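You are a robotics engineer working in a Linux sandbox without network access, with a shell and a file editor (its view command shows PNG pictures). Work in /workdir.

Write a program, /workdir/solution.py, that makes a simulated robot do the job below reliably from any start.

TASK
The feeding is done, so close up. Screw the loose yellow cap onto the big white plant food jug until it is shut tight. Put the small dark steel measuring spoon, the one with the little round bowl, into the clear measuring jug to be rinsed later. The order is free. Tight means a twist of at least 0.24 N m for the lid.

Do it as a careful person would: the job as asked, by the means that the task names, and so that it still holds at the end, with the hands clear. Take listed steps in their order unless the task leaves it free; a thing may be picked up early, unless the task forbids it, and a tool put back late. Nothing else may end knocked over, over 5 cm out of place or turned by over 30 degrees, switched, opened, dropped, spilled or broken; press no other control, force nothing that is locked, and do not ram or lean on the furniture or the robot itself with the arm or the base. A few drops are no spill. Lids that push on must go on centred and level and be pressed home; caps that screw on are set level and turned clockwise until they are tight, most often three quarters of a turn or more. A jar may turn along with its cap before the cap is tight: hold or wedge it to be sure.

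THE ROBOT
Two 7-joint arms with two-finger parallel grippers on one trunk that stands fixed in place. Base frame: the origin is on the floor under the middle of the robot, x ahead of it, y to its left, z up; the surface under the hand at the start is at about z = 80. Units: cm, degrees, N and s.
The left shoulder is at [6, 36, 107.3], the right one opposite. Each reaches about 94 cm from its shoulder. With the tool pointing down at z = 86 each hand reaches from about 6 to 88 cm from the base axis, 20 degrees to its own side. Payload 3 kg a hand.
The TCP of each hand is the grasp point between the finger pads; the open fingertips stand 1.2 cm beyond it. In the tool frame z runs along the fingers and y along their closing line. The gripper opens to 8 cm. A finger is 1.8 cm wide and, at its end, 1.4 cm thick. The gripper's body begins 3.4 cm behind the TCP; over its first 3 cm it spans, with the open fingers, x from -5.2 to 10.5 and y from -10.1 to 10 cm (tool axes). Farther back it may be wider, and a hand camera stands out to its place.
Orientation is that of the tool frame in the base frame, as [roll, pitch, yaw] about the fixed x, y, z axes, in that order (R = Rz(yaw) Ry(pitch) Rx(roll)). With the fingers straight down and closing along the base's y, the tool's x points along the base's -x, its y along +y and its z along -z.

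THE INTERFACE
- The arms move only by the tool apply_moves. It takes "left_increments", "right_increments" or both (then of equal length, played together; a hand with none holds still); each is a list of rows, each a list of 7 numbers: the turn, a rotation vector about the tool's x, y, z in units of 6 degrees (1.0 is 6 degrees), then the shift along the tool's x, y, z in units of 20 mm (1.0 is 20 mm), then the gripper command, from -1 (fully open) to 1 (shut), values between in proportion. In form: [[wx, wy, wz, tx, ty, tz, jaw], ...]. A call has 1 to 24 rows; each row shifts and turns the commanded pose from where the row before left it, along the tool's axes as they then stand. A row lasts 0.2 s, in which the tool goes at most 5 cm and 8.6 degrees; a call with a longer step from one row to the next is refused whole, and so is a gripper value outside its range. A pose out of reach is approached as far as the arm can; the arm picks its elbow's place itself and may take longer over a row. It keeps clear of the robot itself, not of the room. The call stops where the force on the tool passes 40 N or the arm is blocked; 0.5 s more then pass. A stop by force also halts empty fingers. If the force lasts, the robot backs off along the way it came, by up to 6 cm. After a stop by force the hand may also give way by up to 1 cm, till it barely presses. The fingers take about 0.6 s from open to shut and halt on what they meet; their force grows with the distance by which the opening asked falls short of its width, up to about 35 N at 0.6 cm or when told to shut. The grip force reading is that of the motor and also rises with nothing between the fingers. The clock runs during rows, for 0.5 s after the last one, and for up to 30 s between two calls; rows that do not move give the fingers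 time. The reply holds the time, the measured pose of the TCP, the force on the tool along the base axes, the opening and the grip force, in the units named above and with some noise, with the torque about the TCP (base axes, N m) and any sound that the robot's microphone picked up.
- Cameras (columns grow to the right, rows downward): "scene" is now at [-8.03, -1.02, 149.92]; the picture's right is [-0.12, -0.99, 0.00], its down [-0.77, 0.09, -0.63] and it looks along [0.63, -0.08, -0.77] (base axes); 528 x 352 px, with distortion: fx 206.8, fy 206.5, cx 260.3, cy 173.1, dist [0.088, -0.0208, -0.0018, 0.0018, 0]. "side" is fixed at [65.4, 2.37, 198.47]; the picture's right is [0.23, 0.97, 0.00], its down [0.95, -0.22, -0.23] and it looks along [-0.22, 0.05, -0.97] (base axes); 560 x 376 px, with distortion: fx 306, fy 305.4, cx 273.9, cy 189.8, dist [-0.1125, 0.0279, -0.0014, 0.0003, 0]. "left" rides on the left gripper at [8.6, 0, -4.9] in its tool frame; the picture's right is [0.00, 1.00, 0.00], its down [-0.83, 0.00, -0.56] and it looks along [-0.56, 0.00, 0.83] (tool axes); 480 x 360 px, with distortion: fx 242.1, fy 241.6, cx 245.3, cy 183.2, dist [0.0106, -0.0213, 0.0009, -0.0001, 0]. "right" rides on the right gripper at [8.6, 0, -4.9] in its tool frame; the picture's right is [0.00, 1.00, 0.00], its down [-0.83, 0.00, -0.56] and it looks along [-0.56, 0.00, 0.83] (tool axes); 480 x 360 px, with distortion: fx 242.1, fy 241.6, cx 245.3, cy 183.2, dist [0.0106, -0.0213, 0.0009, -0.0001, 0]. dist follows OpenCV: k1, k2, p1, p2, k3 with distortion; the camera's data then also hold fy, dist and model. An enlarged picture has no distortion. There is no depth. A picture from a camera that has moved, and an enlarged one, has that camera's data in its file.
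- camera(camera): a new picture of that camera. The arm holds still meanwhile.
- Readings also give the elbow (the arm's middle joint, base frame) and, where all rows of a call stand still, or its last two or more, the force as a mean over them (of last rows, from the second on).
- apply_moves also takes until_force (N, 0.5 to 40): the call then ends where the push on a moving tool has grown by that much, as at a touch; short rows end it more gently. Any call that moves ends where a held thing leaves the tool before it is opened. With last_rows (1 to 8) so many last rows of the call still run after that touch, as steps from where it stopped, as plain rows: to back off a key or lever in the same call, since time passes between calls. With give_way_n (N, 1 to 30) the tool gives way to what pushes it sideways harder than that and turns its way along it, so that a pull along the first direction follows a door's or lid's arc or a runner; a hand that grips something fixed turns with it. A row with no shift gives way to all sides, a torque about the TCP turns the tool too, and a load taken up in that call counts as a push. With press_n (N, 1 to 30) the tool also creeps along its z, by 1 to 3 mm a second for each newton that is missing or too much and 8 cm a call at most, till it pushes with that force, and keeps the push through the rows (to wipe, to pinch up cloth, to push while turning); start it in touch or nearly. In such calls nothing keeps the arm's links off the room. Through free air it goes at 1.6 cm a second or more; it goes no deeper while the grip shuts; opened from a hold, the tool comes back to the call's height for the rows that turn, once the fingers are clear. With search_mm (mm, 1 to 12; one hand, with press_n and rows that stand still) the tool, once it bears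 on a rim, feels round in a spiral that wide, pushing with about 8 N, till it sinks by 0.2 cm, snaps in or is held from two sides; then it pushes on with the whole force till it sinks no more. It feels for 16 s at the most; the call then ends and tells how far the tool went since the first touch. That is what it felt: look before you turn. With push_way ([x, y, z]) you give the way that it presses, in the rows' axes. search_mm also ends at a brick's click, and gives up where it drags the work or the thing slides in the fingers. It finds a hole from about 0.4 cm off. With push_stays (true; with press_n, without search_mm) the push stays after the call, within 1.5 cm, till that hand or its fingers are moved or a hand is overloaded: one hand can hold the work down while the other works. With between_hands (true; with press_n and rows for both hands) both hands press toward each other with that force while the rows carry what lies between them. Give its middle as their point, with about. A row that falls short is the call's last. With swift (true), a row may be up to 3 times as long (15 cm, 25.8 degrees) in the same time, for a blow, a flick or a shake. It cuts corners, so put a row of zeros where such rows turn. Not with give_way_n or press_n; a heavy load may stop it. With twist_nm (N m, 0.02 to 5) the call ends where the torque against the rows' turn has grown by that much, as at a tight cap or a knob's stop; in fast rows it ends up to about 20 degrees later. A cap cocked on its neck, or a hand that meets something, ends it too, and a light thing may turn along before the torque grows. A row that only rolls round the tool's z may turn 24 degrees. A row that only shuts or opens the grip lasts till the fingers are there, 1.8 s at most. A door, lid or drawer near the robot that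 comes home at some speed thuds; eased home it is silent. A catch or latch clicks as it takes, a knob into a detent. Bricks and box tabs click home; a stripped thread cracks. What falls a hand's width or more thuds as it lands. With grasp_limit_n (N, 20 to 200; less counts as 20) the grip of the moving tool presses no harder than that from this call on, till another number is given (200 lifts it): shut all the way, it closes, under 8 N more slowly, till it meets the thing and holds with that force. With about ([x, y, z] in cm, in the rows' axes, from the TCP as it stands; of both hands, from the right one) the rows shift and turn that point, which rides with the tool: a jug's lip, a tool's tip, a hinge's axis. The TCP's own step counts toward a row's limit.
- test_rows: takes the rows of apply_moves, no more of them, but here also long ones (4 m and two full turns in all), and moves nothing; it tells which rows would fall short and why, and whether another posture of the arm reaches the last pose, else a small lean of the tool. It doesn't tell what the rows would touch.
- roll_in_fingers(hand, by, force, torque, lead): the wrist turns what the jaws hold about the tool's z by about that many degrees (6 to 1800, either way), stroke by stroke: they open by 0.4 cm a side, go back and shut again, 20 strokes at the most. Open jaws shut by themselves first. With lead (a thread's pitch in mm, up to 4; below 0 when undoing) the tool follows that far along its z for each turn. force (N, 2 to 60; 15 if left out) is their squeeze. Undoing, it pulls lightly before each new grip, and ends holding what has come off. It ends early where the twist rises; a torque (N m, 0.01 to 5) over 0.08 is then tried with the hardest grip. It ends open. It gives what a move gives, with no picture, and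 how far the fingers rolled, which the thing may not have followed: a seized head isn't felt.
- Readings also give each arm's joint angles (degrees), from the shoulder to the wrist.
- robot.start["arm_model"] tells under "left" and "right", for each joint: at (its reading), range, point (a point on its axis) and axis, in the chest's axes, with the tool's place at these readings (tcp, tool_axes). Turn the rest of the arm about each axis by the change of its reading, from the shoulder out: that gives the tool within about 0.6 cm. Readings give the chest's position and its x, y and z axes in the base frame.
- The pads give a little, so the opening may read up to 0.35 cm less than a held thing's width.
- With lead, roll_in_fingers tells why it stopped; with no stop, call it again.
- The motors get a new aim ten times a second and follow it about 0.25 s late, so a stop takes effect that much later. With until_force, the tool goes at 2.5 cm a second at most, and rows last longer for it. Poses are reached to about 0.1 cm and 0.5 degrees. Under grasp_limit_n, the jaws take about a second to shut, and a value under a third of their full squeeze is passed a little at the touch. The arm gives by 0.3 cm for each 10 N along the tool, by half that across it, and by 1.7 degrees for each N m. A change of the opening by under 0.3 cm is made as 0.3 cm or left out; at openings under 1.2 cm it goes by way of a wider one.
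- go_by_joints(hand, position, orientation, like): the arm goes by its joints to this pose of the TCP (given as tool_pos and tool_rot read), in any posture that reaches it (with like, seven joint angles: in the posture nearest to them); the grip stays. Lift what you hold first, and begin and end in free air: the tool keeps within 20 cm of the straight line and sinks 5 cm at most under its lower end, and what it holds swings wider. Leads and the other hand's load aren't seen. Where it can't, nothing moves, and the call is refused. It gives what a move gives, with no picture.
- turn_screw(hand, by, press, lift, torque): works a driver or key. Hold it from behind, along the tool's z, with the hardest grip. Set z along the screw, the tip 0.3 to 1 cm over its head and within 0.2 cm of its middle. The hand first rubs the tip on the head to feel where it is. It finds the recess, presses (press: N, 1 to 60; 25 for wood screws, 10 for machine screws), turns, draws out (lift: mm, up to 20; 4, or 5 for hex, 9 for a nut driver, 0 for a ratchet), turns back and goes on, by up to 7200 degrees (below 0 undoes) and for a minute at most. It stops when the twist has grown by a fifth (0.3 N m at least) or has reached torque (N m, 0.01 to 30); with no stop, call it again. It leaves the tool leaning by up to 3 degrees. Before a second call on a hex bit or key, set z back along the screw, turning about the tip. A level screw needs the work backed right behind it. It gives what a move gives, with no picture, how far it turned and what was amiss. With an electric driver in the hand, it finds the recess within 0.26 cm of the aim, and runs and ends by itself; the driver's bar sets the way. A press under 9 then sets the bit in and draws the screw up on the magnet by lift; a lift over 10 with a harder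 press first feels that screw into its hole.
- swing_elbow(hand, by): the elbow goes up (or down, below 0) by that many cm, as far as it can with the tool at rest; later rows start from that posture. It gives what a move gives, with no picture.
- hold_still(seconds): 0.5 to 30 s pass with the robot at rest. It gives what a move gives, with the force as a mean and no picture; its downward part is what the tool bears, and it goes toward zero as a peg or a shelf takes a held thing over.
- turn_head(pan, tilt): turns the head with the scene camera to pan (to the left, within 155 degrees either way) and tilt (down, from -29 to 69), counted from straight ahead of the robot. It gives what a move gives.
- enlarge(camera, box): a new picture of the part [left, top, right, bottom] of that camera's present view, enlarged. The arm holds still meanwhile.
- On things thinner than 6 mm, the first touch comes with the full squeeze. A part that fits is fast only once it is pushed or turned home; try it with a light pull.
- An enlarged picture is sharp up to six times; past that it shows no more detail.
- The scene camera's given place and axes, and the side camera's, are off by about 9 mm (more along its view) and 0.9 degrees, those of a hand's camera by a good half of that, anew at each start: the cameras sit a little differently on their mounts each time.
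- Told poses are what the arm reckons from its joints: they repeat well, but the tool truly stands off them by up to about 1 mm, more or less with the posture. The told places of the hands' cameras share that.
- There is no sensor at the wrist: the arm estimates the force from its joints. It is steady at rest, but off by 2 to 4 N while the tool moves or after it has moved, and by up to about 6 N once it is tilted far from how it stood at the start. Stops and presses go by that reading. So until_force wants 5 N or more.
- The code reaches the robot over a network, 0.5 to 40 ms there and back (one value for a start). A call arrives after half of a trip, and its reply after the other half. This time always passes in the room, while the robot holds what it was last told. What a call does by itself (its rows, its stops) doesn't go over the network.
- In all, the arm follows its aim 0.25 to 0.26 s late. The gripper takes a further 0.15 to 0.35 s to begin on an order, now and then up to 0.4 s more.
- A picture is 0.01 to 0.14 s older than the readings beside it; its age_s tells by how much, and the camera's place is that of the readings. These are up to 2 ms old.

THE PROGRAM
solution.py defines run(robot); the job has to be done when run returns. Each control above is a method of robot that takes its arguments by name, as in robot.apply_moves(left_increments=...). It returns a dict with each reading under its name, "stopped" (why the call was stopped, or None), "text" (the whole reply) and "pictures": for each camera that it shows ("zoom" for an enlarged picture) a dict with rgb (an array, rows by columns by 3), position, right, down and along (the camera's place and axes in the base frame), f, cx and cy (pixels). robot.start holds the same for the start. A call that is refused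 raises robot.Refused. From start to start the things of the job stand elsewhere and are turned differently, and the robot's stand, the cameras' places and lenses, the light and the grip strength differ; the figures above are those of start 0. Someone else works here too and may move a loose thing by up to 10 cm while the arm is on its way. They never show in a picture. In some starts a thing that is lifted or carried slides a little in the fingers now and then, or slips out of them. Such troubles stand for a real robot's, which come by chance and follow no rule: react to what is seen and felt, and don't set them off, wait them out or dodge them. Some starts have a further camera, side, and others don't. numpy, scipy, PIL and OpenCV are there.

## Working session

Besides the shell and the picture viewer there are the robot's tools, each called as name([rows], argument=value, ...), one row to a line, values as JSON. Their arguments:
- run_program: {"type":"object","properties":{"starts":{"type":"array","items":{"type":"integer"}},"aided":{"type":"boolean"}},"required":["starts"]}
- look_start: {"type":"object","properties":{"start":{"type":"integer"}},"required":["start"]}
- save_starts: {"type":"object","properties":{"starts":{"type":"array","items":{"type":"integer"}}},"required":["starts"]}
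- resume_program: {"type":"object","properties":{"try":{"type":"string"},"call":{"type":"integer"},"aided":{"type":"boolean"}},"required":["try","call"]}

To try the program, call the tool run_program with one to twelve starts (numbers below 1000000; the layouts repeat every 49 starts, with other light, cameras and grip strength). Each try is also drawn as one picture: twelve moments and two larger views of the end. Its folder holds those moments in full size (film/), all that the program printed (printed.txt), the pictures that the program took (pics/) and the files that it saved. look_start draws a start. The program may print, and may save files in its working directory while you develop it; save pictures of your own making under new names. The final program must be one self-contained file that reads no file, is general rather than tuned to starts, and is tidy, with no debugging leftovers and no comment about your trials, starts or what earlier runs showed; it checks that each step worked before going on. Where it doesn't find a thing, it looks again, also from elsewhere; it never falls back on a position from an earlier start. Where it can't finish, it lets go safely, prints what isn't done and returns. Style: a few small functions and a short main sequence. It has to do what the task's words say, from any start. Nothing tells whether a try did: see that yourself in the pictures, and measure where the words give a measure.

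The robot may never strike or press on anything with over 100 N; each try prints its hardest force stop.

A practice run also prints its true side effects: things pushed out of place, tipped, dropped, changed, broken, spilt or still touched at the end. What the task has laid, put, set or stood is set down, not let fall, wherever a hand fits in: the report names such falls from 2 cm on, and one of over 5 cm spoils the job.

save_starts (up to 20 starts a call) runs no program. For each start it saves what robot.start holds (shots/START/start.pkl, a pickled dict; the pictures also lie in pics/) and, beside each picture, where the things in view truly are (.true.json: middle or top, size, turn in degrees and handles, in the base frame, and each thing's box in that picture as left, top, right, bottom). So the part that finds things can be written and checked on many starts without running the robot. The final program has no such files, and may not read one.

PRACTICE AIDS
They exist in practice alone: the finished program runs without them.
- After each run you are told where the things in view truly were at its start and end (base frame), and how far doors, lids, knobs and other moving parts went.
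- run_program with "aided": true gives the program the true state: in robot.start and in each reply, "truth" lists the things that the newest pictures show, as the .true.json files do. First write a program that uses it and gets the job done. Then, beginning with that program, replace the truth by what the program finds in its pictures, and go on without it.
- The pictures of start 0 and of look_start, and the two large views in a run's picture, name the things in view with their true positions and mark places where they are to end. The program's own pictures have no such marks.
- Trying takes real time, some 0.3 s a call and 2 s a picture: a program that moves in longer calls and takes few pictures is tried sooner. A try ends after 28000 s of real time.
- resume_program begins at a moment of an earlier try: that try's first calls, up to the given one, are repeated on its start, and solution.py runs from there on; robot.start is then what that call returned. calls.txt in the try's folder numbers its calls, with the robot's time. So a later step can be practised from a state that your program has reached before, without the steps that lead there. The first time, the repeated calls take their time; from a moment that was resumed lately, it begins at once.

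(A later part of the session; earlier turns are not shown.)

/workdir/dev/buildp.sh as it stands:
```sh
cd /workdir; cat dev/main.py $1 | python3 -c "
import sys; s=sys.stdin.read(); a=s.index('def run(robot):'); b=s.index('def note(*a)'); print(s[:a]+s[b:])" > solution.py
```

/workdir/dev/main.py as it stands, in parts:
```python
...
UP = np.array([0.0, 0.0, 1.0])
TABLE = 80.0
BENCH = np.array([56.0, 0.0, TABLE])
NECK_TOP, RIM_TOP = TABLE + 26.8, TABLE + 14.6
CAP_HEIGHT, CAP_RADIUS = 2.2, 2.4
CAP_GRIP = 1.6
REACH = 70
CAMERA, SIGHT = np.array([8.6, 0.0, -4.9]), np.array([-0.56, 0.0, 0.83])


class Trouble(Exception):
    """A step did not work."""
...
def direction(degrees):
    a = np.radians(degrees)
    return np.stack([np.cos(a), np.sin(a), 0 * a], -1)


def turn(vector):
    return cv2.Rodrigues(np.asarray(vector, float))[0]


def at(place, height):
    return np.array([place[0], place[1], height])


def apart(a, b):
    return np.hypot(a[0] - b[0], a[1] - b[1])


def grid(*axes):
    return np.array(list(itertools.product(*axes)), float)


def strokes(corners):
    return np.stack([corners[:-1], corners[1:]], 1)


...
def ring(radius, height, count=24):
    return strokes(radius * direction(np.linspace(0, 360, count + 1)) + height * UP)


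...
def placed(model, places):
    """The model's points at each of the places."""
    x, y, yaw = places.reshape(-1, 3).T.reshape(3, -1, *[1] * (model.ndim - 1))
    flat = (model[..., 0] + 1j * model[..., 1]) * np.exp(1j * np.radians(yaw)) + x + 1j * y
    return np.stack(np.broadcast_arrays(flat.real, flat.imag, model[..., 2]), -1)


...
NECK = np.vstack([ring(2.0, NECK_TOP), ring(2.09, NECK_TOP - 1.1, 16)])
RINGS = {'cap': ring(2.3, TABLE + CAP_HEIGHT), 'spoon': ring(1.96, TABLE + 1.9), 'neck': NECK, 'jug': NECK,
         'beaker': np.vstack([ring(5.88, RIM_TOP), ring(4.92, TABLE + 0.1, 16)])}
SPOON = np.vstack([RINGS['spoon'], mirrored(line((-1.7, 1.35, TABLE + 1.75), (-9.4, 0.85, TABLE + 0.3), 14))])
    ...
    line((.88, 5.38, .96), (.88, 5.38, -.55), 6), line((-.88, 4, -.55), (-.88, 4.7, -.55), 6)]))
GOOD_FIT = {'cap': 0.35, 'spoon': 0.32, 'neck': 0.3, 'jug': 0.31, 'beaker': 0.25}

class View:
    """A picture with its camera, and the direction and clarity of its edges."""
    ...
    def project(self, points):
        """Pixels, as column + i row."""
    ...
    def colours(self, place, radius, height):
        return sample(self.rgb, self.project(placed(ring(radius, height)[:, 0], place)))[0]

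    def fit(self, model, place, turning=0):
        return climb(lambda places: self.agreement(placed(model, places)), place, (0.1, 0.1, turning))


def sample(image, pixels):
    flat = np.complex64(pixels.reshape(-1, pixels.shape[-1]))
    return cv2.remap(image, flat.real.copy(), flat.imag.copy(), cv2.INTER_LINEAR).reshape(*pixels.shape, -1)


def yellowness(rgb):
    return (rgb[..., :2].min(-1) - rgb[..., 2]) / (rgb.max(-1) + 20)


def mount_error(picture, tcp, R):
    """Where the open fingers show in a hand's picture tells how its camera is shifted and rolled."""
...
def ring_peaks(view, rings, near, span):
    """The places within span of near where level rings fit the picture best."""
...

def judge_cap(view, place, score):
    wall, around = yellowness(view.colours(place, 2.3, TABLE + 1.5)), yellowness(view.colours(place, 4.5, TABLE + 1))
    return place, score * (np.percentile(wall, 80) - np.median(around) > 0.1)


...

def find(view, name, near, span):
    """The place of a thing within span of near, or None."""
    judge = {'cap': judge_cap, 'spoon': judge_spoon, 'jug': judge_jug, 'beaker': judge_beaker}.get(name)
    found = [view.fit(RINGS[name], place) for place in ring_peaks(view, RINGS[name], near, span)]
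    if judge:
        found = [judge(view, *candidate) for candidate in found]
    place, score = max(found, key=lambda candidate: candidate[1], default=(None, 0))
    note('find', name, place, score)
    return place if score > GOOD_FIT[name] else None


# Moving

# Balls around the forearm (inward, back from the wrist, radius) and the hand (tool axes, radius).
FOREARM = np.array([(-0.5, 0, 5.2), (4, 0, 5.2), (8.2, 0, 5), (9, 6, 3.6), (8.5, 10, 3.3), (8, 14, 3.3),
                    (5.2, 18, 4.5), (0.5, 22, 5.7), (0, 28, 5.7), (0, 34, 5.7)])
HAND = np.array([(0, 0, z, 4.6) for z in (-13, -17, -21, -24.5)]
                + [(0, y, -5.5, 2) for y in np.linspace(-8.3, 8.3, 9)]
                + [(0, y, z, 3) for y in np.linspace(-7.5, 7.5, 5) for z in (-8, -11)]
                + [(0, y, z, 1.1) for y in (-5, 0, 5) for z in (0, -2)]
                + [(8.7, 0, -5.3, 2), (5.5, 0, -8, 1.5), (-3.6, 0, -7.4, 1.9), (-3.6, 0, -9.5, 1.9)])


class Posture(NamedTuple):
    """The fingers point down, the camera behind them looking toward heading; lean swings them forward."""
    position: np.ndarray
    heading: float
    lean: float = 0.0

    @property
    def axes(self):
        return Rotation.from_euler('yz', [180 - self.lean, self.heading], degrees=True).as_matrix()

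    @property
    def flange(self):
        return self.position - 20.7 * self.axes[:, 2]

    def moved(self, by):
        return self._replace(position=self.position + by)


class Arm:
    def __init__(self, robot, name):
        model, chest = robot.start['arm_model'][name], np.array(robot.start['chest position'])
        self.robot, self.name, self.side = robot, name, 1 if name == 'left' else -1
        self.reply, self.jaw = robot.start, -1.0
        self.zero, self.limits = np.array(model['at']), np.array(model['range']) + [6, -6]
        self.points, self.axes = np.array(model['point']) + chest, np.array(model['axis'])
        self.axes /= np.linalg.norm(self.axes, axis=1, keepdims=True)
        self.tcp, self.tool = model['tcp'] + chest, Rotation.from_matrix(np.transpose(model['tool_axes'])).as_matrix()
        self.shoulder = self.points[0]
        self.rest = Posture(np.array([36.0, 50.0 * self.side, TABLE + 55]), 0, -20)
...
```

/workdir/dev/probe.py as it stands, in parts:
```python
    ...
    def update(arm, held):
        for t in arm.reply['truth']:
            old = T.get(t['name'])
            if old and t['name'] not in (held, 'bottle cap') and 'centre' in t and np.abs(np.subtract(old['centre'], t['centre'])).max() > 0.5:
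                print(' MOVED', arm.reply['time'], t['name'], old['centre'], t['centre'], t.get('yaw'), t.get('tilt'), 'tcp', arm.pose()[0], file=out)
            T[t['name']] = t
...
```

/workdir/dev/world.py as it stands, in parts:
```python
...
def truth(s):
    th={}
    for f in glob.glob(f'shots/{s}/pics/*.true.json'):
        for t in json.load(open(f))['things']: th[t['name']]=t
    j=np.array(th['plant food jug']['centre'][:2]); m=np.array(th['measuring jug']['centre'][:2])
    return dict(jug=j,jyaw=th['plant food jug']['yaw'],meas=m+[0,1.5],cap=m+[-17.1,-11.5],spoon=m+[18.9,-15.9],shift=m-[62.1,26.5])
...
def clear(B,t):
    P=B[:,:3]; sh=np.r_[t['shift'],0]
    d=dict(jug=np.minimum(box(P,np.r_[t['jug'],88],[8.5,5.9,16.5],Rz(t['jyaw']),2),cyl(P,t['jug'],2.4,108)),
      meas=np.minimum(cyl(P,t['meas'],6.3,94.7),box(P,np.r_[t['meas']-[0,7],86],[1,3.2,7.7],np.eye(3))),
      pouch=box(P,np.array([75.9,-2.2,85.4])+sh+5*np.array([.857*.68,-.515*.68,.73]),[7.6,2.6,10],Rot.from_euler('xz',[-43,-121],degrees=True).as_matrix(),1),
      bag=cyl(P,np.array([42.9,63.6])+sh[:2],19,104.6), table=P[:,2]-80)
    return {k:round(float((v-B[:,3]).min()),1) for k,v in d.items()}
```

View /workdir/start0/pics/000_side.png

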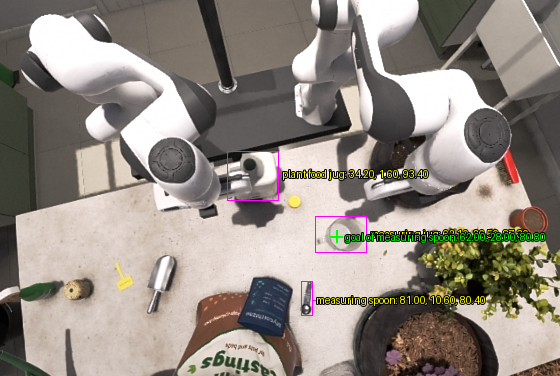

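```bash
cd /workdir && cp dev/main.py dev/main_v2.py && python3 - <<'E'
s=open('dev/main_v2.py').read()
head=s[:s.index('# Moving')]
head=head.replace('''CAP_GRIP = 1.6
REACH = 70
''','''CAP_GRIP = 1.6
REACH = 70
TRIES = 7
''')
head=head.replace('''RINGS = {'cap': ring(2.3, TABLE + CAP_HEIGHT), 'spoon': ring(1.96, TABLE + 1.9), 'neck': NECK, 'jug': NECK,
         'beaker': np.vstack([ring(5.88, RIM_TOP), ring(4.92, TABLE + 0.1, 16)])}''',
'''RINGS = {'cap': ring(2.3, TABLE + CAP_HEIGHT), 'lid': ring(2.3, NECK_TOP + 0.5), 'neck': NECK, 'jug': NECK,
         'spoon': ring(1.96, TABLE + 1.9), 'beaker': np.vstack([ring(5.88, RIM_TOP), ring(4.92, TABLE + 0.1, 16)])}''')
head=head.replace('''GOOD_FIT = {'cap': 0.35, 'spoon': 0.32, 'neck': 0.3, 'jug': 0.31, 'beaker': 0.25}''',
'''GOOD_FIT = {'cap': 0.35, 'lid': 0.3, 'spoon': 0.31, 'neck': 0.3, 'jug': 0.31, 'beaker': 0.25}''')
head=head.replace('''def judge_cap(view, place, score):
    wall, around = yellowness(view.colours(place, 2.3, TABLE + 1.5)), yellowness(view.colours(place, 4.5, TABLE + 1))
    return place, score * (np.percentile(wall, 80) - np.median(around) > 0.1)
''','''def judge_cap(view, place, score, top=TABLE + CAP_HEIGHT):
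    wall, around = yellowness(view.colours(place, 2.3, top - 0.7)), yellowness(view.colours(place, 4.5, top - 1.2))
    return place, score * (np.percentile(wall, 80) - np.median(around) > 0.1)


def judge_lid(view, place, score):
    return judge_cap(view, place, score, NECK_TOP + 0.5)
''')
a=head.index('def find(view')
head=head[:a]+'''def find(view, name, near, span, margin=0.0):
    """The place of a thing within span of near, or None."""
    judge = {'cap': judge_cap, 'lid': judge_lid, 'spoon': judge_spoon, 'jug': judge_jug, 'beaker': judge_beaker}
    found = [view.fit(RINGS[name], place) for place in ring_peaks(view, RINGS[name], near, span)]
    if name in judge:
        found = [judge[name](view, *candidate) for candidate in found]
    place, score = max(found, key=lambda candidate: candidate[1], default=(None, 0))
    note('find', name, place, score)
    return place if score > GOOD_FIT[name] + margin else None


def shows_inside(view, place):
    """Whether the cap lies upside down: the far edge of its floor then shows through its mouth."""
    away = np.degrees(np.arctan2(*(place[:2] - view.eye[:2])[::-1]))
    arc = strokes(2.05 * direction(away + np.linspace(-50, 50, 11)) + (TABLE + 0.25) * UP)
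    score = view.fit(arc, place)[1]
    note('inside', score)
    return score > 0.3


def shows_dark_bowl(view, place):
    """Whether something as dark and as large as the spoon's bowl lies in the beaker."""
    spots = place + grid(*[np.arange(-3.5, 3.6, 0.5)] * 2, [0])
    spots = spots[apart(spots.T, place) < 3.6]
    disc = np.vstack([ring(radius, TABLE + 2, 8)[:, 0] for radius in (0.5, 1.1)])
    brightness = np.median(sample(view.rgb, view.project(placed(disc, spots))).mean(-1), -1)
    ratio = brightness.min() / np.median(view.colours(place, 4.5, TABLE + 2))
    note('dark', ratio)
    return ratio < 0.35


'''
body='''# Moving

# Balls around the forearm (inward, back from the wrist, radius) and the hand (tool axes, radius).
FOREARM = np.array([(-0.5, 0, 5.2), (4, 0, 5.2), (8.2, 0, 5), (9, 6, 3.6), (8.5, 10, 3.3), (8, 14, 3.3),
                    (5.2, 18, 4.5), (0.5, 22, 5.7), (0, 28, 5.7), (0, 34, 5.7)])
HAND = np.array([(0, 0, z, 4.6) for z in (-13, -17, -21, -24.5)]
                + [(0, y, -5.5, 2) for y in np.linspace(-8.3, 8.3, 9)]
                + [(0, y, z, 3) for y in np.linspace(-7.5, 7.5, 5) for z in (-8, -11)]
                + [(0, y, z, 1.1) for y in (-5, 0, 5) for z in (0, -2)]
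                + [(8.7, 0, -5.3, 2), (5.5, 0, -8, 1.5), (-3.6, 0, -7.4, 1.9), (-3.6, 0, -9.5, 1.9)])


class Posture(NamedTuple):
    """The fingers point down, the camera behind them looking toward heading; lean swings them forward."""
    position: np.ndarray
    heading: float
    lean: float = 0.0
    roll: float = 0.0

    @property
    def axes(self):
        return Rotation.from_euler('zyz', [self.roll, 180 - self.lean, self.heading], degrees=True).as_matrix()

    def moved(self, by):
        return self._replace(position=self.position + by)

    def backed(self, length):
        return self.moved(-length * self.axes[:, 2])


class Arm:
    def __init__(self, robot, name, readings):
        model, chest = robot.start['arm_model'][name], np.array(robot.start['chest position'])
        self.robot, self.name, self.readings, self.side = robot, name, readings, 1 if name == 'left' else -1
        self.zero, self.limits = np.array(model['at']), np.array(model['range']) + [6, -6]
        self.points, self.axes = np.array(model['point']) + chest, np.array(model['axis'])
        self.axes /= np.linalg.norm(self.axes, axis=1, keepdims=True)
        self.tcp, self.tool = model['tcp'] + chest, Rotation.from_matrix(np.transpose(model['tool_axes'])).as_matrix()
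        self.shoulder = self.points[0]
        self.rest = Posture(np.array([36.0, 50.0 * self.side, TABLE + 55]), 0, -20)
        self.mount = mount_error(robot.start['pictures'][name], *self.pose())[0]
        self.jaw = -1.0
        self.source = None  # the posture in which the held thing stood on the bench

    def read(self, what):
        return np.array(self.readings[f'{self.name}_{what}'], float)

    def pose(self):
        return self.read('tool_pos'), Rotation.from_euler('xyz', self.read('tool_rot'), degrees=True).as_matrix()

    def posture(self):
        position, R = self.pose()
        heading, spin, lean = np.degrees([np.arctan2(R[1, 2], R[0, 2]),
                                          np.arctan2(-R[1, 0] - R[0, 1], R[1, 1] - R[0, 0]),
                                          np.arctan2(np.hypot(*R[:2, 2]), -R[2, 2])])
        return Posture(position, heading, lean, heading - spin)

    def bearing(self, place):
        return np.degrees(np.arctan2(place[1] - self.shoulder[1], place[0] - self.shoulder[0]))

    def stretch(self, posture):
        """How far the wrist is from the shoulder, and its bearing."""
        flange = posture.backed(20.7).position
        out = np.cross(posture.axes[:, 2], direction(self.bearing(flange) + 90))
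        return np.linalg.norm(flange - 8.8 * out / np.linalg.norm(out) - self.shoulder), self.bearing(flange)

    def forward(self, joints):
        """The tool's position and axes, and each joint's point and axis."""
        R, t, points, axes = np.eye(3), np.zeros(3), [], []
        for point, axis, angle in zip(self.points, self.axes, np.radians(joints - self.zero)):
            points.append(R @ point + t)
            axes.append(R @ axis)
            R = R @ turn(axis * angle)
            t = points[-1] - R @ point
        return R @ self.tcp + t, R @ self.tool, np.array(points), np.array(axes)

    def solve(self, posture):
        """The joint angles of a posture with the elbow straight up, or None if it is out of reach."""
        stretch, bearing = self.stretch(posture)
        if stretch > REACH + 2:
            return None
        R, across, spin = posture.axes, direction(bearing + 90), posture.heading - posture.roll - bearing
        joints = np.array([-self.side * bearing, 20, 0, 100, 0, 70, self.side * spin])
        for _ in range(40):
            tcp, tool, points, axes = self.forward(joints)
            elbow = points[3]
            error = np.r_[posture.position - tcp, 20 * cv2.Rodrigues(R @ tool.T)[0].ravel(),
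                          across @ (self.shoulder - elbow)]
            if np.linalg.norm(error) < 0.03:
                joints[6] = (joints[6] - self.limits[6, 0]) % 360 + self.limits[6, 0]
                within = (joints >= self.limits[:, 0]).all() and (joints <= self.limits[:, 1]).all()
                return joints if within and joints[3] > 38 else None
            jacobian = np.vstack([np.cross(axes, tcp - points).T, 20 * axes.T,
                                  np.cross(axes, elbow - points) @ across * (np.arange(7) < 3)])
            step = np.degrees(jacobian.T @ np.linalg.solve(jacobian @ jacobian.T + 0.3 * np.eye(7), error))
            joints = joints + step * min(1, 20 / np.abs(step).max())
        return None

    def column(self, posture, height):
        """Postures from this one up to a height, drawn toward the shoulder as far as reach asks."""
        limit, rise, path = max(REACH, self.stretch(posture)[0]), max(height - posture.position[2], 0), [posture]
        for _ in range(3):
            posture = posture.moved(rise / 3 * UP)
            for _ in range(4):
                stretch, bearing = self.stretch(posture)
                posture = posture.moved(min(limit - stretch, 0) * direction(bearing))
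            path.append(posture)
        return path

    def balls(self, joints):
        tcp, tool, points, axes = self.forward(joints)
        elbow, wrist = points[3], points[4]
        back = axes[4] * np.sign(axes[4] @ (elbow - wrist))
        centres = [tcp + HAND[:, :3] @ tool.T, wrist - self.side * FOREARM[:, :1] * axes[5] + FOREARM[:, 1:2] * back,
                   elbow + np.outer([-6, 0, 6], axes[3])]
        return np.vstack(centres), np.r_[HAND[:, 3], FOREARM[:, 2], 6, 6, 6]

    def call(self, control, **arguments):
        """Runs a control of the robot; gives the reason why it was stopped, if it was."""
        self.readings.update(getattr(self.robot, control)(**arguments))
        stopped = self.readings['stopped'] or ''
        if 'left the tool' in stopped or self.source and self.read('width') < 0.8:
            raise Trouble('the thing slipped out of the fingers')
        return stopped

    def rows(self, rows, **options):
        rows = [[*map(float, row), self.jaw] for row in rows]
        return self.call('apply_moves', **{f'{self.name}_increments': rows}, **options)

    def grip(self, width):
        self.jaw, self.source = 1 - min(width, 8) / 4, None
        self.rows(np.zeros((2, 6)))
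        return float(self.read('width'))

    def slide(self, *path, step, **options):
        """Moves the tool in straight lines through the postures; tells whether it was stopped on the way."""
        (start, tool), rows = self.pose(), []
        for posture in path:
            spin = Rotation.from_matrix(tool.T @ posture.axes).as_rotvec()
            shift = (posture.position - start) @ tool
            count = int(max(np.linalg.norm(shift) / step, np.degrees(np.linalg.norm(spin)) / 7)) + 1
            rows += [np.r_[np.degrees(spin) / 6, shift @ turn(spin * i / count) / 2] / count for i in range(count)]
            start, tool = posture.position, posture.axes
        return any(self.rows(rows[i:i + 24], **options) for i in range(0, len(rows), 24))

    def move(self, *path, step=3.0):
        if self.slide(*path, step=step) or np.linalg.norm(self.pose()[0] - path[-1].position) > 1:
            raise Trouble(f'the {self.name} hand did not get through')

    def touch(self, posture):
        """Goes gently toward a posture till it is there or meets something; gives how far it stays above it."""
        self.slide(posture, step=0.3, until_force=5)
        return self.pose()[0][2] - posture.position[2]

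    def go(self, posture):
        """Goes through free air, by the joints."""
        angles = Rotation.from_matrix(posture.axes).as_euler('xyz', degrees=True)
        if self.call('go_by_joints', hand=self.name, position=posture.position.tolist(), orientation=angles.tolist(),
                     like=self.solve(posture).tolist()):
            raise Trouble(f'the {self.name} arm was stopped on its way')

    def release(self):
        """Opens a little, rises clear, and opens fully."""
        self.grip(float(self.read('width')) + 1.5)
        self.move(*self.column(self.posture(), self.pose()[0][2] + 8)[1:], step=1.5)
        self.grip(8)

    def view(self):
        picture = self.robot.camera(camera=self.name)['pictures'][self.name]
        return View(picture, self.pose()[1] @ self.mount[:3], self.mount[3])


# Upright blocks that hold each jug: middle, half length, half width, rounding, height.
BLOCKS = {'jug': np.array([(0, 6.5, 3.9, 2, 21.3), (0, 3.5, 2, 2, 23.3), (0, 6.3, 0, 1.3, 24.6), (0, 0, 0, 2.4, 27.4)]),
          'beaker': np.array([(0, 0, 0, 6.1, 14.7), (-5.5, 0, 0, 1.7, 14.7), (7, 2, 0, 1.2, 13.8)])}
# Lean and turn of the hand for pictures from above.
SIDES = (-26, 0), (-10, 0), (-10, 50), (-10, -50), (5, 0)


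def beyond(a, b):
    """The distance from a corner, given how far one is outside each of its two sides."""
    return np.hypot(np.maximum(a, 0), np.maximum(b, 0)) + np.minimum(np.maximum(a, b), 0)


def choose(options, room, ample):
    """The first of the options that has ample room, else the one with the most."""
    best, most = None, 0.2
    for option in options:
        gap = room(*option)
        if gap > most + 0.15:
            best, most = option, gap
        if most > ample:
            break
    if best is None:
        raise Trouble('there is no room for the arm')
    if isinstance(best[1], Posture): note('choose', best[0].name, best[1].position, *map(float, best[1][1:]), 'room', most)
    return best


class Bench:
    """The robot's two arms and what is known of the things in front of it."""

    def __init__(self, robot):
        self.robot, self.readings = robot, dict(robot.start)
        self.arms = [Arm(robot, name, self.readings) for name in ('left', 'right')]
        self.places, self.tight = {}, False

    def other(self, arm):
        return self.arms[arm is self.arms[0]]

    def by_distance(self, place):
        return sorted(self.arms, key=lambda arm: apart(arm.shoulder, place))

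    def clearance(self, arm, joints):
        """The smallest gap between the arm and the two jugs."""
        if joints is None:
            return -np.inf
        centres, radii = arm.balls(joints)
        gaps = [(centres[:, 2] - radii).min() - TABLE + 5]
        for name in BLOCKS.keys() & self.places.keys():
            place = self.places[name]
            x, y, z = ((centres - at(place, TABLE)) @ turn(np.radians(place[2]) * UP)).T
            for middle, length, width, rounding, height in BLOCKS[name]:
                beside = beyond(np.abs(x - middle) - length, np.abs(y) - width) - rounding
                gaps.append((beyond(beside, z - height) - radii).min())
        return min(gaps)

    def room(self, arm, *postures):
        """The smallest gap in the postures and on the way up from the first."""
        path = arm.column(postures[0], postures[0].position[2] + 14) + [*postures[1:]]
        return min(self.clearance(arm, arm.solve(posture)) for posture in path)

    def route_room(self, arm, up, down):
        start, path = arm.solve(up[-1]), [arm.solve(posture) for posture in down]
        if path[-1] is None:
            return -np.inf
        crossing = np.linspace(arm.read('joint angles') if start is None else start, path[-1], 16)
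        return min(min(self.clearance(arm, joints) for joints in crossing) - 3,
                   *(self.clearance(arm, joints) for joints in path))

    def cross(self, arm, goal):
        """Rises, crosses over by the joints as low as is safe, and comes down."""
        start = arm.posture()
        routes = ((arm, arm.column(start, height), arm.column(goal, height))
                  for height in TABLE + np.array([26, 32, 38, 44, 50]))
        _, up, down = choose(routes, self.route_room, 1.5)
        if up[-1].position[2] > start.position[2] + 0.5:
            arm.move(*up[1:])
        arm.go(down[-1])
        if down[-1].position[2] > goal.position[2] + 0.5:
            arm.move(*down[-2::-1], step=2)

    def park(self, *arms):
        for arm in arms or self.arms:
            if np.linalg.norm(arm.pose()[0] - arm.rest.position) > 2:
                self.cross(arm, arm.rest)

    def travel(self, arm, goal):
        self.park(self.other(arm))
        self.cross(arm, goal)

    def head_view(self, centre, half):
        """An enlarged picture of the part of the bench around centre."""
        self.park()
        self.robot.turn_head(pan=0, tilt=48)
        whole = View(self.robot.camera(camera='scene')['pictures']['scene'])
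        pixels = whole.project(at(centre, TABLE) + grid([-half, half], [-half, half], [0, 12]))
        box = np.clip([pixels.real.min(), pixels.imag.min(), pixels.real.max(), pixels.imag.max()],
                      0, whole.rgb.shape[1::-1] * 2)
        return View(self.robot.enlarge(camera='scene', box=box.astype(int).tolist())['pictures']['zoom'])

    def hand_views(self, target, sides=SIDES):
        """Pictures of a point from above, each from another side."""
        for lean, aside in sides:
            for arm in self.by_distance(target):
                posture = Posture(target, arm.bearing(target) + aside, lean)
                sight, camera = posture.axes @ SIGHT, posture.axes @ CAMERA
                posture = posture.moved(sight * (TABLE + 40 + camera[2] - target[2]) / sight[2] - camera)
                if arm.solve(posture) is not None:
                    self.travel(arm, posture)
                    yield arm.view()
                    break

    def lookouts(self):
        """Pictures of the whole bench: from the head first, then from the hands."""
        yield self.head_view(BENCH, 38)
        for centre in BENCH + grid([-12, 15], [20, -20], [0]):
            yield self.head_view(centre, 24)
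        for centre in BENCH + grid([-12, 15], [16, -16], [0]):
            yield from itertools.islice(self.hand_views(centre), 1)

    def guesses(self, name):
        """Places where a thing may be, each with its doubt and the sides from which to check it."""
        if name in self.places:
            yield self.places[name], 2, 1
        for view in self.lookouts():
            place = find(view, name, BENCH, 48, 0.07 if name == 'spoon' else 0)
            if place is not None:
                yield place, 7, 3

    def locate(self, name):
        """Finds a thing and measures its place from above; gives that picture."""
        for guess, doubt, count in self.guesses(name):
            for view in itertools.islice(self.hand_views(at(guess, RINGS[name][0, 0, 2])), count):
                if self.look(view, name, guess, doubt):
                    return view
        raise Trouble(f"can't find the {name}")

    def look(self, view, name, guess, doubt=2):
        """Notes a thing's place if a hand's picture shows it near the guess; tells whether it does."""
        for part in ('lid', 'neck') if name == 'jug' else (name,):
            place = find(view, part, guess, doubt)
            if place is not None:
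                self.places[name] = at(place, guess[2]) if name == 'jug' else place
                return True
        return False

    def approach(self, name, options, ample):
        """Brings a hand close to a thing for a last look. Gives the arm, its corrected posture and the picture."""
        arm, work, lookout = choose(options, self.room, ample)
        self.travel(arm, lookout)
        planned, view = self.places[name], arm.view()
        if not self.look(view, name, planned):
            raise Trouble(f'the {name} is not where it was')
        spin = self.places[name][2] - planned[2] if name == 'spoon' else 0
        position = at(self.places[name], 0) + turn(np.radians(spin) * UP) @ (work.position - at(planned, 0))
        return arm, work._replace(position=position, heading=work.heading + spin), view

    def take(self, arm, name, grasp, width):
        """Shuts the fingers on a thing that is about that wide."""
        self.places.pop(name, None)
        if abs(arm.grip(0) - width) > 0.7:
            raise Trouble(f'the {name} is not in the fingers')
        arm.source = grasp

    def let_go(self):
        """Puts back what is still held and opens both hands."""
        for arm in self.arms:
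            source = arm.source
            if source and arm.grip(0) > 0.8:
                arm.source = source
                options = [(arm, source._replace(heading=source.heading + aside)) for aside in range(0, 360, 30)]
                source = choose(options, self.room, 0.5)[1]
                self.travel(arm, source.moved(2 * UP))
                arm.touch(source)
            if arm.jaw > -1:
                arm.release()


# The spoon

def spoon_releases(bench, arm):
    """The spoon dips into the beaker, the hand leaning out toward the middle of the bench."""
    rim = at(bench.places['beaker'], RIM_TOP + 4.9)
    inward = np.degrees(np.arctan2(*(BENCH - rim)[1::-1]))
    for heading in inward + np.array([30, 0, 55, -30, -60]):
        above = Posture(rim - 2.5 * direction(heading), heading, -48)
        yield arm, above, above._replace(lean=-20).moved(9 * UP - 3 * direction(heading))


def spoon_grasps(bench):
    place = bench.places['spoon']
    arms = [arm for arm in bench.by_distance(place)
            if any(bench.room(*option) > 2 for option in spoon_releases(bench, arm))]
    for (lean, back), arm in itertools.product([(10, 8), (0, 8), (18, 8), (0, 6), (-12, 6), (-25, 5)], arms):
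        grasp = Posture(at(place, TABLE + 1.45) - back * direction(place[2]), place[2], lean)
        yield arm, grasp, grasp.moved(9 * UP)


def pick_up_spoon(bench):
    bench.locate('spoon')
    arm, grasp, _ = bench.approach('spoon', spoon_grasps(bench), 1.5)
    arm.grip(4)
    above = arm.touch(grasp.moved(-0.6 * UP)) - 0.6
    if above > 0.5:
        raise Trouble('the hand met something above the spoon')
    grasp = grasp.moved((above + 0.15) * UP)
    arm.move(grasp)
    bench.take(arm, 'spoon', grasp, 2.0)
    return arm


def put_spoon_in_beaker(bench):
    bench.locate('jug')
    bench.locate('beaker')
    arm = pick_up_spoon(bench)
    _, above, _ = bench.approach('beaker', spoon_releases(bench, arm), 3)
    arm.move(above, above.moved(-4 * UP), step=1.2)
    arm.release()


def spoon_is_in_beaker(bench):
    return shows_dark_bowl(bench.locate('beaker'), bench.places['beaker'])


# The cap

def neck_postures(bench, arms, lean):
    above = at(bench.places['jug'], NECK_TOP + 4)
    return [(arm, Posture(above, arm.bearing(above) + aside, lean))
            for aside in (0, -40, 40, -80, 80, -120, 120, 180) for arm in arms]


def cap_grasps(bench):
    position = at(bench.places['cap'], TABLE + CAP_GRIP)
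    for lean, arm in itertools.product((0, 10, -10, 20, -20, -35), bench.by_distance(bench.places['jug'])):
        if any(bench.room(*option) > 1 for option in neck_postures(bench, [arm], lean)):
            for aside in sorted(range(-180, 180, 15), key=abs):
                grasp = Posture(position, arm.bearing(position) + aside, lean)
                yield arm, grasp, grasp.moved(7 * UP)


def pick_up_cap(bench):
    """Gives the arm that holds the cap with its mouth away from the hand."""
    bench.locate('cap')
    arm, grasp, view = bench.approach('cap', cap_grasps(bench), 3)
    upside_down = shows_inside(view, bench.places['cap'])
    if arm.touch(grasp) > 0.4:
        raise Trouble('the hand met something above the cap')
    bench.take(arm, 'cap', grasp, 2 * CAP_RADIUS)
    return hand_over(bench, arm) if upside_down else arm


def meetings(giver, taker):
    """Postures in which the hands face each other along the axis of the held cap."""
    spots = sorted(grid([40, 48, 56], [-10, 0, 10], [TABLE + 39]), key=lambda spot: apart(spot, giver.source.position))
    for spot, flip, roll in itertools.product(spots, (1, -1), (90, -90)):
        offer = Posture(spot, 90 * flip * giver.side, giver.source.lean - 90 * flip)
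        take = Posture(spot, 90 * taker.side, -90, roll).backed(2 * CAP_GRIP - CAP_HEIGHT)
        if abs(offer.lean) <= 90:
            yield giver, offer, take


def hand_over(bench, giver):
    """The other hand takes the cap from the opposite side, which turns it over."""
    def room(_, offer, take):
        return min(bench.room(giver, offer), bench.room(taker, take, take.backed(9)))

    taker, source = bench.other(giver), giver.source
    _, offer, take = choose(meetings(giver, taker), room, 4)
    bench.cross(giver, offer)
    bench.cross(taker, take.backed(9))
    try:
        taker.move(take, step=1)
        bench.take(taker, 'cap', source._replace(lean=0), 2 * CAP_RADIUS)
    finally:
        free = giver if taker.source else taker
        free.grip(8)
        free.move(free.posture().backed(9))
    return taker


def set_cap_on_neck(bench, arm):
    _, above = choose(neck_postures(bench, [arm], arm.source.lean), bench.room, 2)
    bench.travel(arm, above)
    seat = above.moved(-4 * UP)
    height = arm.touch(seat.moved(-0.7 * UP)) - 0.7
    note('seat', height)
    if height > 0.5:
        arm.rows(np.zeros((3, 6)), press_n=8, search_mm=6, push_way=(-UP @ seat.axes).tolist())
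        height = arm.pose()[0][2] - NECK_TOP
        note('search', height, arm.pose()[0] - seat.position)
    if abs(height) > 0.5:
        raise Trouble('the cap did not go onto the neck')
    arm.release()


def cap_is_on_jug(bench):
    """Also centres the jug's place: seen from two opposite sides, the camera's own errors cancel."""
    view = bench.locate('jug')
    first = bench.places['jug']
    for view in bench.hand_views(at(first, NECK_TOP), [(-26, 180)]):
        bench.look(view, 'jug', first)
    bench.places['jug'] = (first + bench.places['jug']) / 2
    note('find', 'jug', bench.places['jug'], 0)
    return find(view, 'lid', first, 2) is not None


def tighten_cap(bench):
    arm, above = choose(neck_postures(bench, bench.by_distance(bench.places['jug']), 0), bench.room, 2)
    bench.travel(arm, above)
    if arm.touch(above.moved(-4 * UP)) > 0.4:
        raise Trouble('the hand met something beside the cap')
    stopped = arm.call('roll_in_fingers', hand=arm.name, by=540, force=30, torque=0.45, lead=4)
    rolled = bench.readings['fingers rolled']
    note('roll', rolled, stopped)
    bench.tight = 'torque' in stopped and rolled > 150
    if 'torque' in stopped and not bench.tight:
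        arm.call('roll_in_fingers', hand=arm.name, by=-rolled - 60, force=30, lead=-4)
    arm.release()


def close_jug(bench):
    if not cap_is_on_jug(bench):
        set_cap_on_neck(bench, pick_up_cap(bench))
        if not cap_is_on_jug(bench):
            raise Trouble('the cap did not stay on the neck')
    tighten_cap(bench)


def jug_is_shut(bench):
    return bench.tight and cap_is_on_jug(bench)


# The job

def attempt(bench, step):
    """Takes a step, starting with empty hands; a trouble ends it."""
    try:
        bench.let_go()
        return step(bench)
    except (Trouble, bench.robot.Refused) as trouble:
        print(f'{step.__name__}: {trouble}')
        note('TROUBLE', step.__name__, trouble)
        return False


def achieve(bench, step, check):
    for _ in range(TRIES):
        attempt(bench, step)
        if attempt(bench, check):
            return True
    return False


def run(robot):
    bench = Bench(robot)
    if not achieve(bench, put_spoon_in_beaker, spoon_is_in_beaker):
        print('Not done: the spoon is not in the measuring jug.')
    if not achieve(bench, close_jug, jug_is_shut):
        print('Not done: the cap is not screwed tight on the plant food jug.')
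    attempt(bench, Bench.park)
'''
open('dev/main.py','w').write(head+body)
E
cat > dev/t25.py <<'E'
import sys,time,pickle,types; sys.path.insert(0,'dev')
import main; from main import *; import world
np.set_printoptions(precision=1,suppress=True,linewidth=200)
last=[None]
def note(*a): last[0]=a
main.note=note
d=pickle.load(open('shots/0/start.pkl','rb')); b=Bench(types.SimpleNamespace(start=d))
a=b.arms[0]
for p in [Posture(np.zeros(3),30,0,0),Posture(np.zeros(3),-130,-48,0),Posture(np.zeros(3),90,-90,90)]:
    a.readings['left_tool_rot']=Rotation.from_matrix(p.axes).as_euler('xyz',degrees=True); q=a.posture(); print(q[1:],np.abs(q.axes-p.axes).max())
def W(a,*ps):
    ws=[world.clear(np.c_[a.balls(a.solve(p))],t) for p in ps]; return f'p{min(w["pouch"] for w in ws)} b{min(w["bag"] for w in ws)}'
for s in range(49):
    t=world.truth(s); b.places={'jug':np.r_[t['jug'],t['jyaw']],'beaker':np.r_[t['meas'],270],'cap':np.r_[t['cap'],0],'spoon':np.r_[t['spoon']+4.1*direction(-25)[:2],-25]}
    out=f'{s}'; t0=time.time()
    try:
        a,p,l=choose(spoon_grasps(b),b.room,1.5); out+=f' {a.name[0]} l{p.lean} o{apart(p.position,b.places["spoon"]):.0f} r{last[0][-1]:.1f} {W(a,*a.column(p,95))}'
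        a,p,l=choose(spoon_releases(b,a),b.room,3); out+=f' | h{p.heading:.0f} r{last[0][-1]:.1f} {W(a,p.moved(-4*UP),l)}'
    except Trouble: out+=' NONE'
    try:
        a,p,l=choose(cap_grasps(b),b.room,3); out+=f' || {a.name[0]} h{p.heading:.0f} l{p.lean} r{last[0][-1]:.1f} {W(a,*a.column(p,95))}'
        a.source=p
        _,q=choose(neck_postures(b,[a],p.lean),b.room,2); out+=f' | h{q.heading:.0f} r{last[0][-1]:.1f}'
        a2,q=choose(neck_postures(b,b.by_distance(b.places['jug']),0),b.room,2); out+=f' | {a2.name[0]} h{q.heading-a2.bearing(q.position):.0f}'
        k=b.other(a); _,o,tk=choose(meetings(a,k),lambda _,o,tk:min(b.room(a,o),b.room(k,tk,tk.backed(9))),4); out+=f' || {o.position[:2]} l{o.lean} r{tk.roll} {last[0][-1]:.1f} {W(a,o)} {W(k,tk)}'
    except Trouble: out+=' NONE'
    print(out,round(time.time()-t0,1))
E
python3 dev/t25.py
```

```text
(np.float64(1.1218635538664814), np.float64(1.4528904249413222e-14), np.float64(-28.87813644613349)) 4.603877653063607e-16
(np.float64(50.0), np.float64(48.00000000000001), np.float64(180.0)) 2.220446049250313e-16
(np.float64(-90.00000000000004), np.float64(89.99999999999997), np.float64(-90.00000000000003)) 6.280369834735102e-16
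0 l l10 o8 r2.1 p0.5 b14.8 | h-72 r3.7 p22.3 b13.4 || l h107 l-35 r3.0 p25.3 b11.6 | h-51 r2.3 | l h0 || [48. 10.] l55 r-90 9.1 p38.2 b25.6 p30.6 b36.0 2.1
1 r l10 o8 r1.8 p0.5 b28.4 | h-63 r3.7 p21.5 b13.3 || r h50 l0 r5.5 p20.5 b22.0 | h25 r2.3 | r h0 || [40.  0.] l-90 r90 9.2 p32.7 b36.4 p39.1 b12.5 0.1
2 l l10 o8 r2.1 p0.5 b11.7 | h-75 r3.7 p22.4 b13.5 || r h50 l0 r5.5 p20.5 b21.9 | h12 r2.3 | r h0 || [48. 10.] l-90 r90 10.7 p32.4 b31.8 p39.1 b10.5 0.1
3 l l10 o8 r2.1 p0.5 b17.6 | h-62 r3.7 p21.4 b13.2 || l h28 l10 r3.8 p22.0 b18.4 | h-60 r2.3 | r h0 || [40. 10.] l-80 r-90 5.8 p39.8 b16.8 p32.8 b35.8 0.7
4 r l0 o8 r3.7 p0.2 b28.1 | h-80 r3.7 p22.6 b13.8 || l h-54 l20 r1.4 p27.2 b12.4 | h-54 r2.3 | r h0 || [ 56. -10.] l-70 r-90 4.2 p32.0 b21.3 p23.5 b34.0 2.6
5 l l10 o8 r2.1 p0.5 b15.1 | h-63 r3.7 p21.4 b13.2 || l h-37 l0 r3.6 p25.5 b18.9 | h-53 r2.3 | r h0 || [48. 10.] l-90 r-90 4.3 p36.4 b11.5 p28.5 b31.9 0.3
6 l l10 o8 r2.1 p0.5 b15.1 | h-63 r3.7 p21.4 b13.2 || r h189 l20 r3.2 p20.7 b18.9 | h50 r2.3 | r h0 || [40. 10.] l-70 r90 12.6 p37.1 b31.9 p41.1 b10.4 1.3
7 l l10 o8 r2.1 p0.5 b17.6 | h-62 r3.7 p21.4 b13.2 || l h-62 l10 r2.7 p25.2 b19.2 | h-44 r2.3 | l h0 || [40.  0.] l-80 r-90 4.1 p36.0 b23.1 p32.3 b45.5 2.3
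8 r l0 o8 r3.0 p0.2 b27.3 | h192 r3.5 p22.0 b9.8 || l h-68 l20 r2.8 p25.2 b12.9 | h-55 r2.3 | r h0 || [ 40. -10.] l-70 r-90 4.4 p46.9 b17.4 p38.7 b26.3 2.2
9 r l10 o8 r1.8 p0.5 b28.4 | h-63 r3.7 p21.5 b13.3 || r h50 l0 r5.5 p20.5 b22.0 | h3 r2.3 | r h0 || [40.  0.] l-90 r90 9.3 p32.7 b36.4 p39.1 b12.5 0.1
10 l l10 o8 r2.1 p0.5 b15.1 | h-63 r3.7 p21.4 b13.2 || l h-52 l0 r3.8 p25.3 b18.9 | h-51 r2.3 | r h0 || [56. 10.] l-90 r-90 6.9 p32.0 b13.6 p23.5 b34.0 0.5
11 l l10 o8 r2.2 p0.5 b8.3 | h-79 r3.7 p22.5 b13.7 || r h46 l0 r3.0 p20.6 b21.6 | h34 r2.3 | r h0 || [48.  0.] l-90 r90 9.2 p30.7 b36.4 p37.2 b12.7 0.1
12 l l10 o8 r2.1 p0.5 b15.1 | h-63 r3.7 p21.4 b13.2 || r h54 l0 r5.5 p20.4 b22.3 | h21 r2.3 | r h0 || [40. 10.] l-90 r90 10.3 p34.3 b31.9 p41.1 b10.4 0.1
13 r l10 o8 r1.8 p0.5 b28.4 | h-63 r3.7 p21.5 b13.3 || r h50 l0 r5.5 p20.5 b22.0 | h12 r2.3 | r h0 || [40.  0.] l-90 r90 7.3 p32.7 b36.4 p39.1 b12.5 0.1
14 l l10 o8 r2.1 p0.5 b15.1 | h-63 r3.7 p21.4 b13.2 || l h-52 l0 r3.0 p25.3 b18.9 | h-56 r2.3 | r h0 || [48. 10.] l-90 r-90 7.3 p36.4 b11.5 p28.5 b31.9 0.3
15 l l10 o8 r2.1 p0.5 b14.8 | h-72 r3.7 p22.3 b13.4 || r h53 l0 r3.9 p20.5 b22.2 | h33 r2.3 | r h0 || [48. 10.] l-90 r90 7.1 p30.7 b36.4 p37.2 b12.7 0.1
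16 l l10 o8 r2.1 p0.5 b15.1 | h-63 r3.7 p21.4 b13.2 || r h54 l0 r5.5 p20.4 b22.3 | h27 r2.3 | r h0 || [40. 10.] l-90 r90 7.1 p34.3 b31.9 p41.1 b10.4 0.1
17 r l10 o8 r1.8 p0.5 b28.4 | h-63 r3.7 p21.5 b13.3 || r h50 l0 r5.5 p20.5 b22.0 | h19 r2.3 | r h0 || [40.  0.] l-90 r90 7.3 p32.7 b36.4 p39.1 b12.5 0.1
18 l l10 o8 r1.8 p0.5 b0.5 | h-80 r3.7 p22.6 b13.8 || l h-114 l20 r2.5 p20.7 b14.4 | h-64 r2.3 | r h0 || [ 48. -10.] l-70 r-90 6.1 p36.9 b19.7 p28.5 b31.9 2.3
19 l l10 o8 r2.1 p0.5 b14.8 | h-72 r3.7 p22.3 b13.4 || r h53 l0 r5.5 p20.5 b22.2 | h30 r2.3 | r h0 || [48. 10.] l-90 r90 7.0 p30.7 b36.4 p37.2 b12.7 0.1
20 l l10 o8 r2.1 p0.5 b17.6 | h-62 r3.7 p21.4 b13.2 || r h56 l0 r5.5 p20.4 b22.6 | h30 r2.3 | r h0 || [40. 10.] l-90 r90 8.1 p32.7 b36.4 p39.1 b12.5 0.1
21 l l10 o8 r2.2 p0.5 b8.3 | h-79 r3.7 p22.5 b13.7 || l h-53 l0 r3.7 p25.2 b18.8 | h-52 r2.3 | r h0 || [56.  0.] l-90 r-90 5.2 p32.3 b14.7 p24.9 b37.2 0.6
22 l l10 o8 r2.1 p0.5 b15.1 | h-63 r3.7 p21.4 b13.2 || r h174 l10 r3.5 p19.9 b19.5 | h53 r2.3 | r h0 || [40. 10.] l-80 r90 11.6 p35.7 b31.9 p41.1 b10.4 0.5
23 l l10 o8 r2.1 p0.5 b17.6 | h-62 r3.7 p21.4 b13.2 || r h56 l0 r4.3 p20.4 b22.6 | h49 r2.3 | r h0 || [40. 10.] l-90 r90 9.0 p32.7 b36.4 p39.1 b12.5 0.1
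24 r l10 o8 r1.8 p0.5 b28.4 | h-63 r3.7 p21.5 b13.3 || r h50 l0 r5.5 p20.5 b22.0 | h21 r2.3 | r h0 || [40.  0.] l-90 r90 7.0 p32.7 b36.4 p39.1 b12.5 0.1
25 l l10 o8 r2.1 p0.5 b15.1 | h-63 r3.7 p21.4 b13.2 || l h-37 l0 r5.3 p25.5 b18.9 | h-60 r2.3 | r h0 || [48. 10.] l-90 r-90 9.1 p36.4 b11.5 p28.5 b31.9 0.3
26 l l10 o8 r2.1 p0.5 b15.1 | h-63 r3.7 p21.4 b13.2 || l h-67 l0 r3.2 p23.7 b18.9 | h-60 r2.3 | r h0 || [40. 10.] l-90 r-90 4.1 p41.1 b10.7 p33.8 b31.0 0.3
27 l l10 o8 r2.1 p0.5 b15.1 | h-63 r3.7 p21.4 b13.2 || r h54 l0 r5.5 p20.4 b22.3 | h23 r2.3 | r h0 || [40. 10.] l-90 r90 8.5 p34.3 b31.9 p41.1 b10.4 0.1
28 l l10 o8 r2.1 p0.5 b15.1 | h-63 r3.7 p21.4 b13.2 || r h54 l0 r4.5 p20.4 b22.3 | h33 r2.3 | r h0 || [40. 10.] l-90 r90 7.4 p34.3 b31.9 p41.1 b10.4 0.1
29 l l10 o8 r2.2 p0.5 b8.3 | h-79 r3.7 p22.5 b13.7 || l h-68 l10 r2.6 p24.4 b17.4 | h-52 r2.3 | r h0 || [56.  0.] l-80 r-90 8.5 p33.0 b18.3 p24.9 b37.2 2.2
30 l l10 o8 r2.1 p0.5 b15.1 | h-63 r3.7 p21.4 b13.2 || r h54 l0 r5.5 p20.4 b22.3 | h24 r2.3 | r h0 || [40. 10.] l-90 r90 11.2 p34.3 b31.9 p41.1 b10.4 0.1
31 l l10 o8 r2.1 p0.5 b15.1 | h-63 r3.7 p21.4 b13.2 || r h54 l0 r5.5 p20.4 b22.3 | h13 r2.3 | r h0 || [40. 10.] l-90 r90 12.1 p34.3 b31.9 p41.1 b10.4 0.1
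32 r l10 o8 r1.8 p0.5 b28.4 | h-63 r3.7 p21.5 b13.3 || r h50 l0 r3.3 p20.5 b22.0 | h30 r2.3 | r h0 || [40.  0.] l-90 r90 7.7 p32.7 b36.4 p39.1 b12.5 0.1
33 l l10 o8 r2.1 p0.5 b15.1 | h-63 r3.7 p21.4 b13.2 || r h54 l0 r5.5 p20.4 b22.3 | h41 r2.3 | r h0 || [40. 10.] l-90 r90 11.4 p34.3 b31.9 p41.1 b10.4 0.1
34 l l10 o8 r2.1 p0.5 b17.6 | h-62 r3.7 p21.4 b13.2 || l h-77 l0 r3.2 p22.7 b19.1 | h-53 r2.3 | r h0 || [48. 10.] l-90 r-90 6.8 p34.1 b14.0 p27.0 b36.6 0.4
35 l l10 o8 r2.2 p0.5 b8.3 | h-79 r3.7 p22.5 b13.7 || l h-53 l0 r4.0 p25.2 b18.8 | h-49 r2.3 | r h0 || [40.  0.] l-90 r-90 4.1 p42.3 b13.1 p36.5 b35.8 0.4
36 l l10 o8 r2.1 p0.5 b15.1 | h-63 r3.7 p21.4 b13.2 || r h144 l20 r3.2 p18.5 b22.9 | h64 r2.3 | r h0 || [40. 10.] l-70 r90 13.4 p37.1 b31.9 p41.1 b10.4 1.2
37 l l10 o8 r2.1 p0.5 b11.7 | h-75 r3.7 p22.4 b13.5 || r h50 l0 r5.5 p20.5 b21.9 | h21 r2.3 | r h0 || [48. 10.] l-90 r90 7.9 p32.4 b31.8 p39.1 b10.5 0.1
38 l l10 o8 r2.1 p0.5 b17.6 | h-62 r3.7 p21.4 b13.2 || r h56 l0 r5.5 p20.4 b22.6 | h38 r2.3 | r h0 || [40. 10.] l-90 r90 7.8 p32.7 b36.4 p39.1 b12.5 0.1
39 r l10 o8 r1.8 p0.5 b28.4 | h-63 r3.7 p21.5 b13.3 || r h50 l0 r3.6 p20.5 b22.0 | h27 r2.3 | r h0 || [40.  0.] l-90 r90 7.0 p32.7 b36.4 p39.1 b12.5 0.1
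40 l l0 o8 r2.0 p0.2 b13.5 | h-63 r3.7 p21.4 b13.2 || r h-21 l10 r3.1 p26.9 b19.0 | h38 r2.3 | r h0 || [40. 10.] l-80 r90 9.4 p35.7 b31.9 p41.1 b10.4 0.5
41 r l10 o8 r1.5 p0.5 b27.9 | h-65 r3.7 p21.6 b13.3 || l h-47 l0 r4.3 p25.6 b17.8 | h-68 r2.3 | r h0 || [40.  0.] l-90 r-90 6.9 p41.0 b10.7 p33.8 b31.0 0.2
42 l l10 o8 r2.1 p0.5 b7.5 | h-86 r3.7 p22.3 b13.9 || r h46 l0 r5.5 p20.6 b21.5 | h18 r2.3 | r h0 || [48. 10.] l-90 r90 8.9 p35.6 b31.8 p42.5 b10.4 0.1
43 l l10 o8 r2.1 p0.5 b14.8 | h-72 r3.7 p22.3 b13.4 || r h53 l0 r5.4 p20.5 b22.2 | h32 r2.3 | r h0 || [48. 10.] l-90 r90 7.4 p30.7 b36.4 p37.2 b12.7 0.1
44 l l10 o8 r2.1 p0.5 b15.1 | h-63 r3.7 p21.4 b13.2 || l h-37 l0 r4.5 p25.5 b18.9 | h-53 r2.3 | r h0 || [56. 10.] l-90 r-90 8.6 p32.0 b13.6 p23.5 b34.0 0.5
45 r l10 o8 r1.8 p0.5 b28.4 | h-63 r3.7 p21.5 b13.3 || r h50 l0 r5.5 p20.5 b22.0 | h19 r2.3 | r h0 || [40.  0.] l-90 r90 7.0 p32.7 b36.4 p39.1 b12.5 0.1
46 r l0 o8 r1.1 p0.2 b28.5 | h-72 r3.7 p22.3 b13.4 || l h-76 l20 r2.4 p24.0 b15.1 | h-51 r2.3 | r h0 || [ 40. -10.] l-70 r-90 4.4 p43.2 b21.0 p36.5 b35.8 2.2
47 l l10 o8 r2.1 p0.5 b14.8 | h-72 r3.7 p22.3 b13.4 || r h53 l0 r5.5 p20.5 b22.2 | h27 r2.3 | r h0 || [48. 10.] l-90 r90 7.0 p30.7 b36.4 p37.2 b12.7 0.1
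48 r l0 o6 r1.4 p-1.2 b28.5 | h162 r3.7 p22.4 b9.2 || r h-2 l20 r3.7 p26.3 b19.0 | h14 r2.3 | r h0 || [ 48. -10.] l-70 r90 11.4 p37.1 b27.4 p41.3 b9.8 1.0
```

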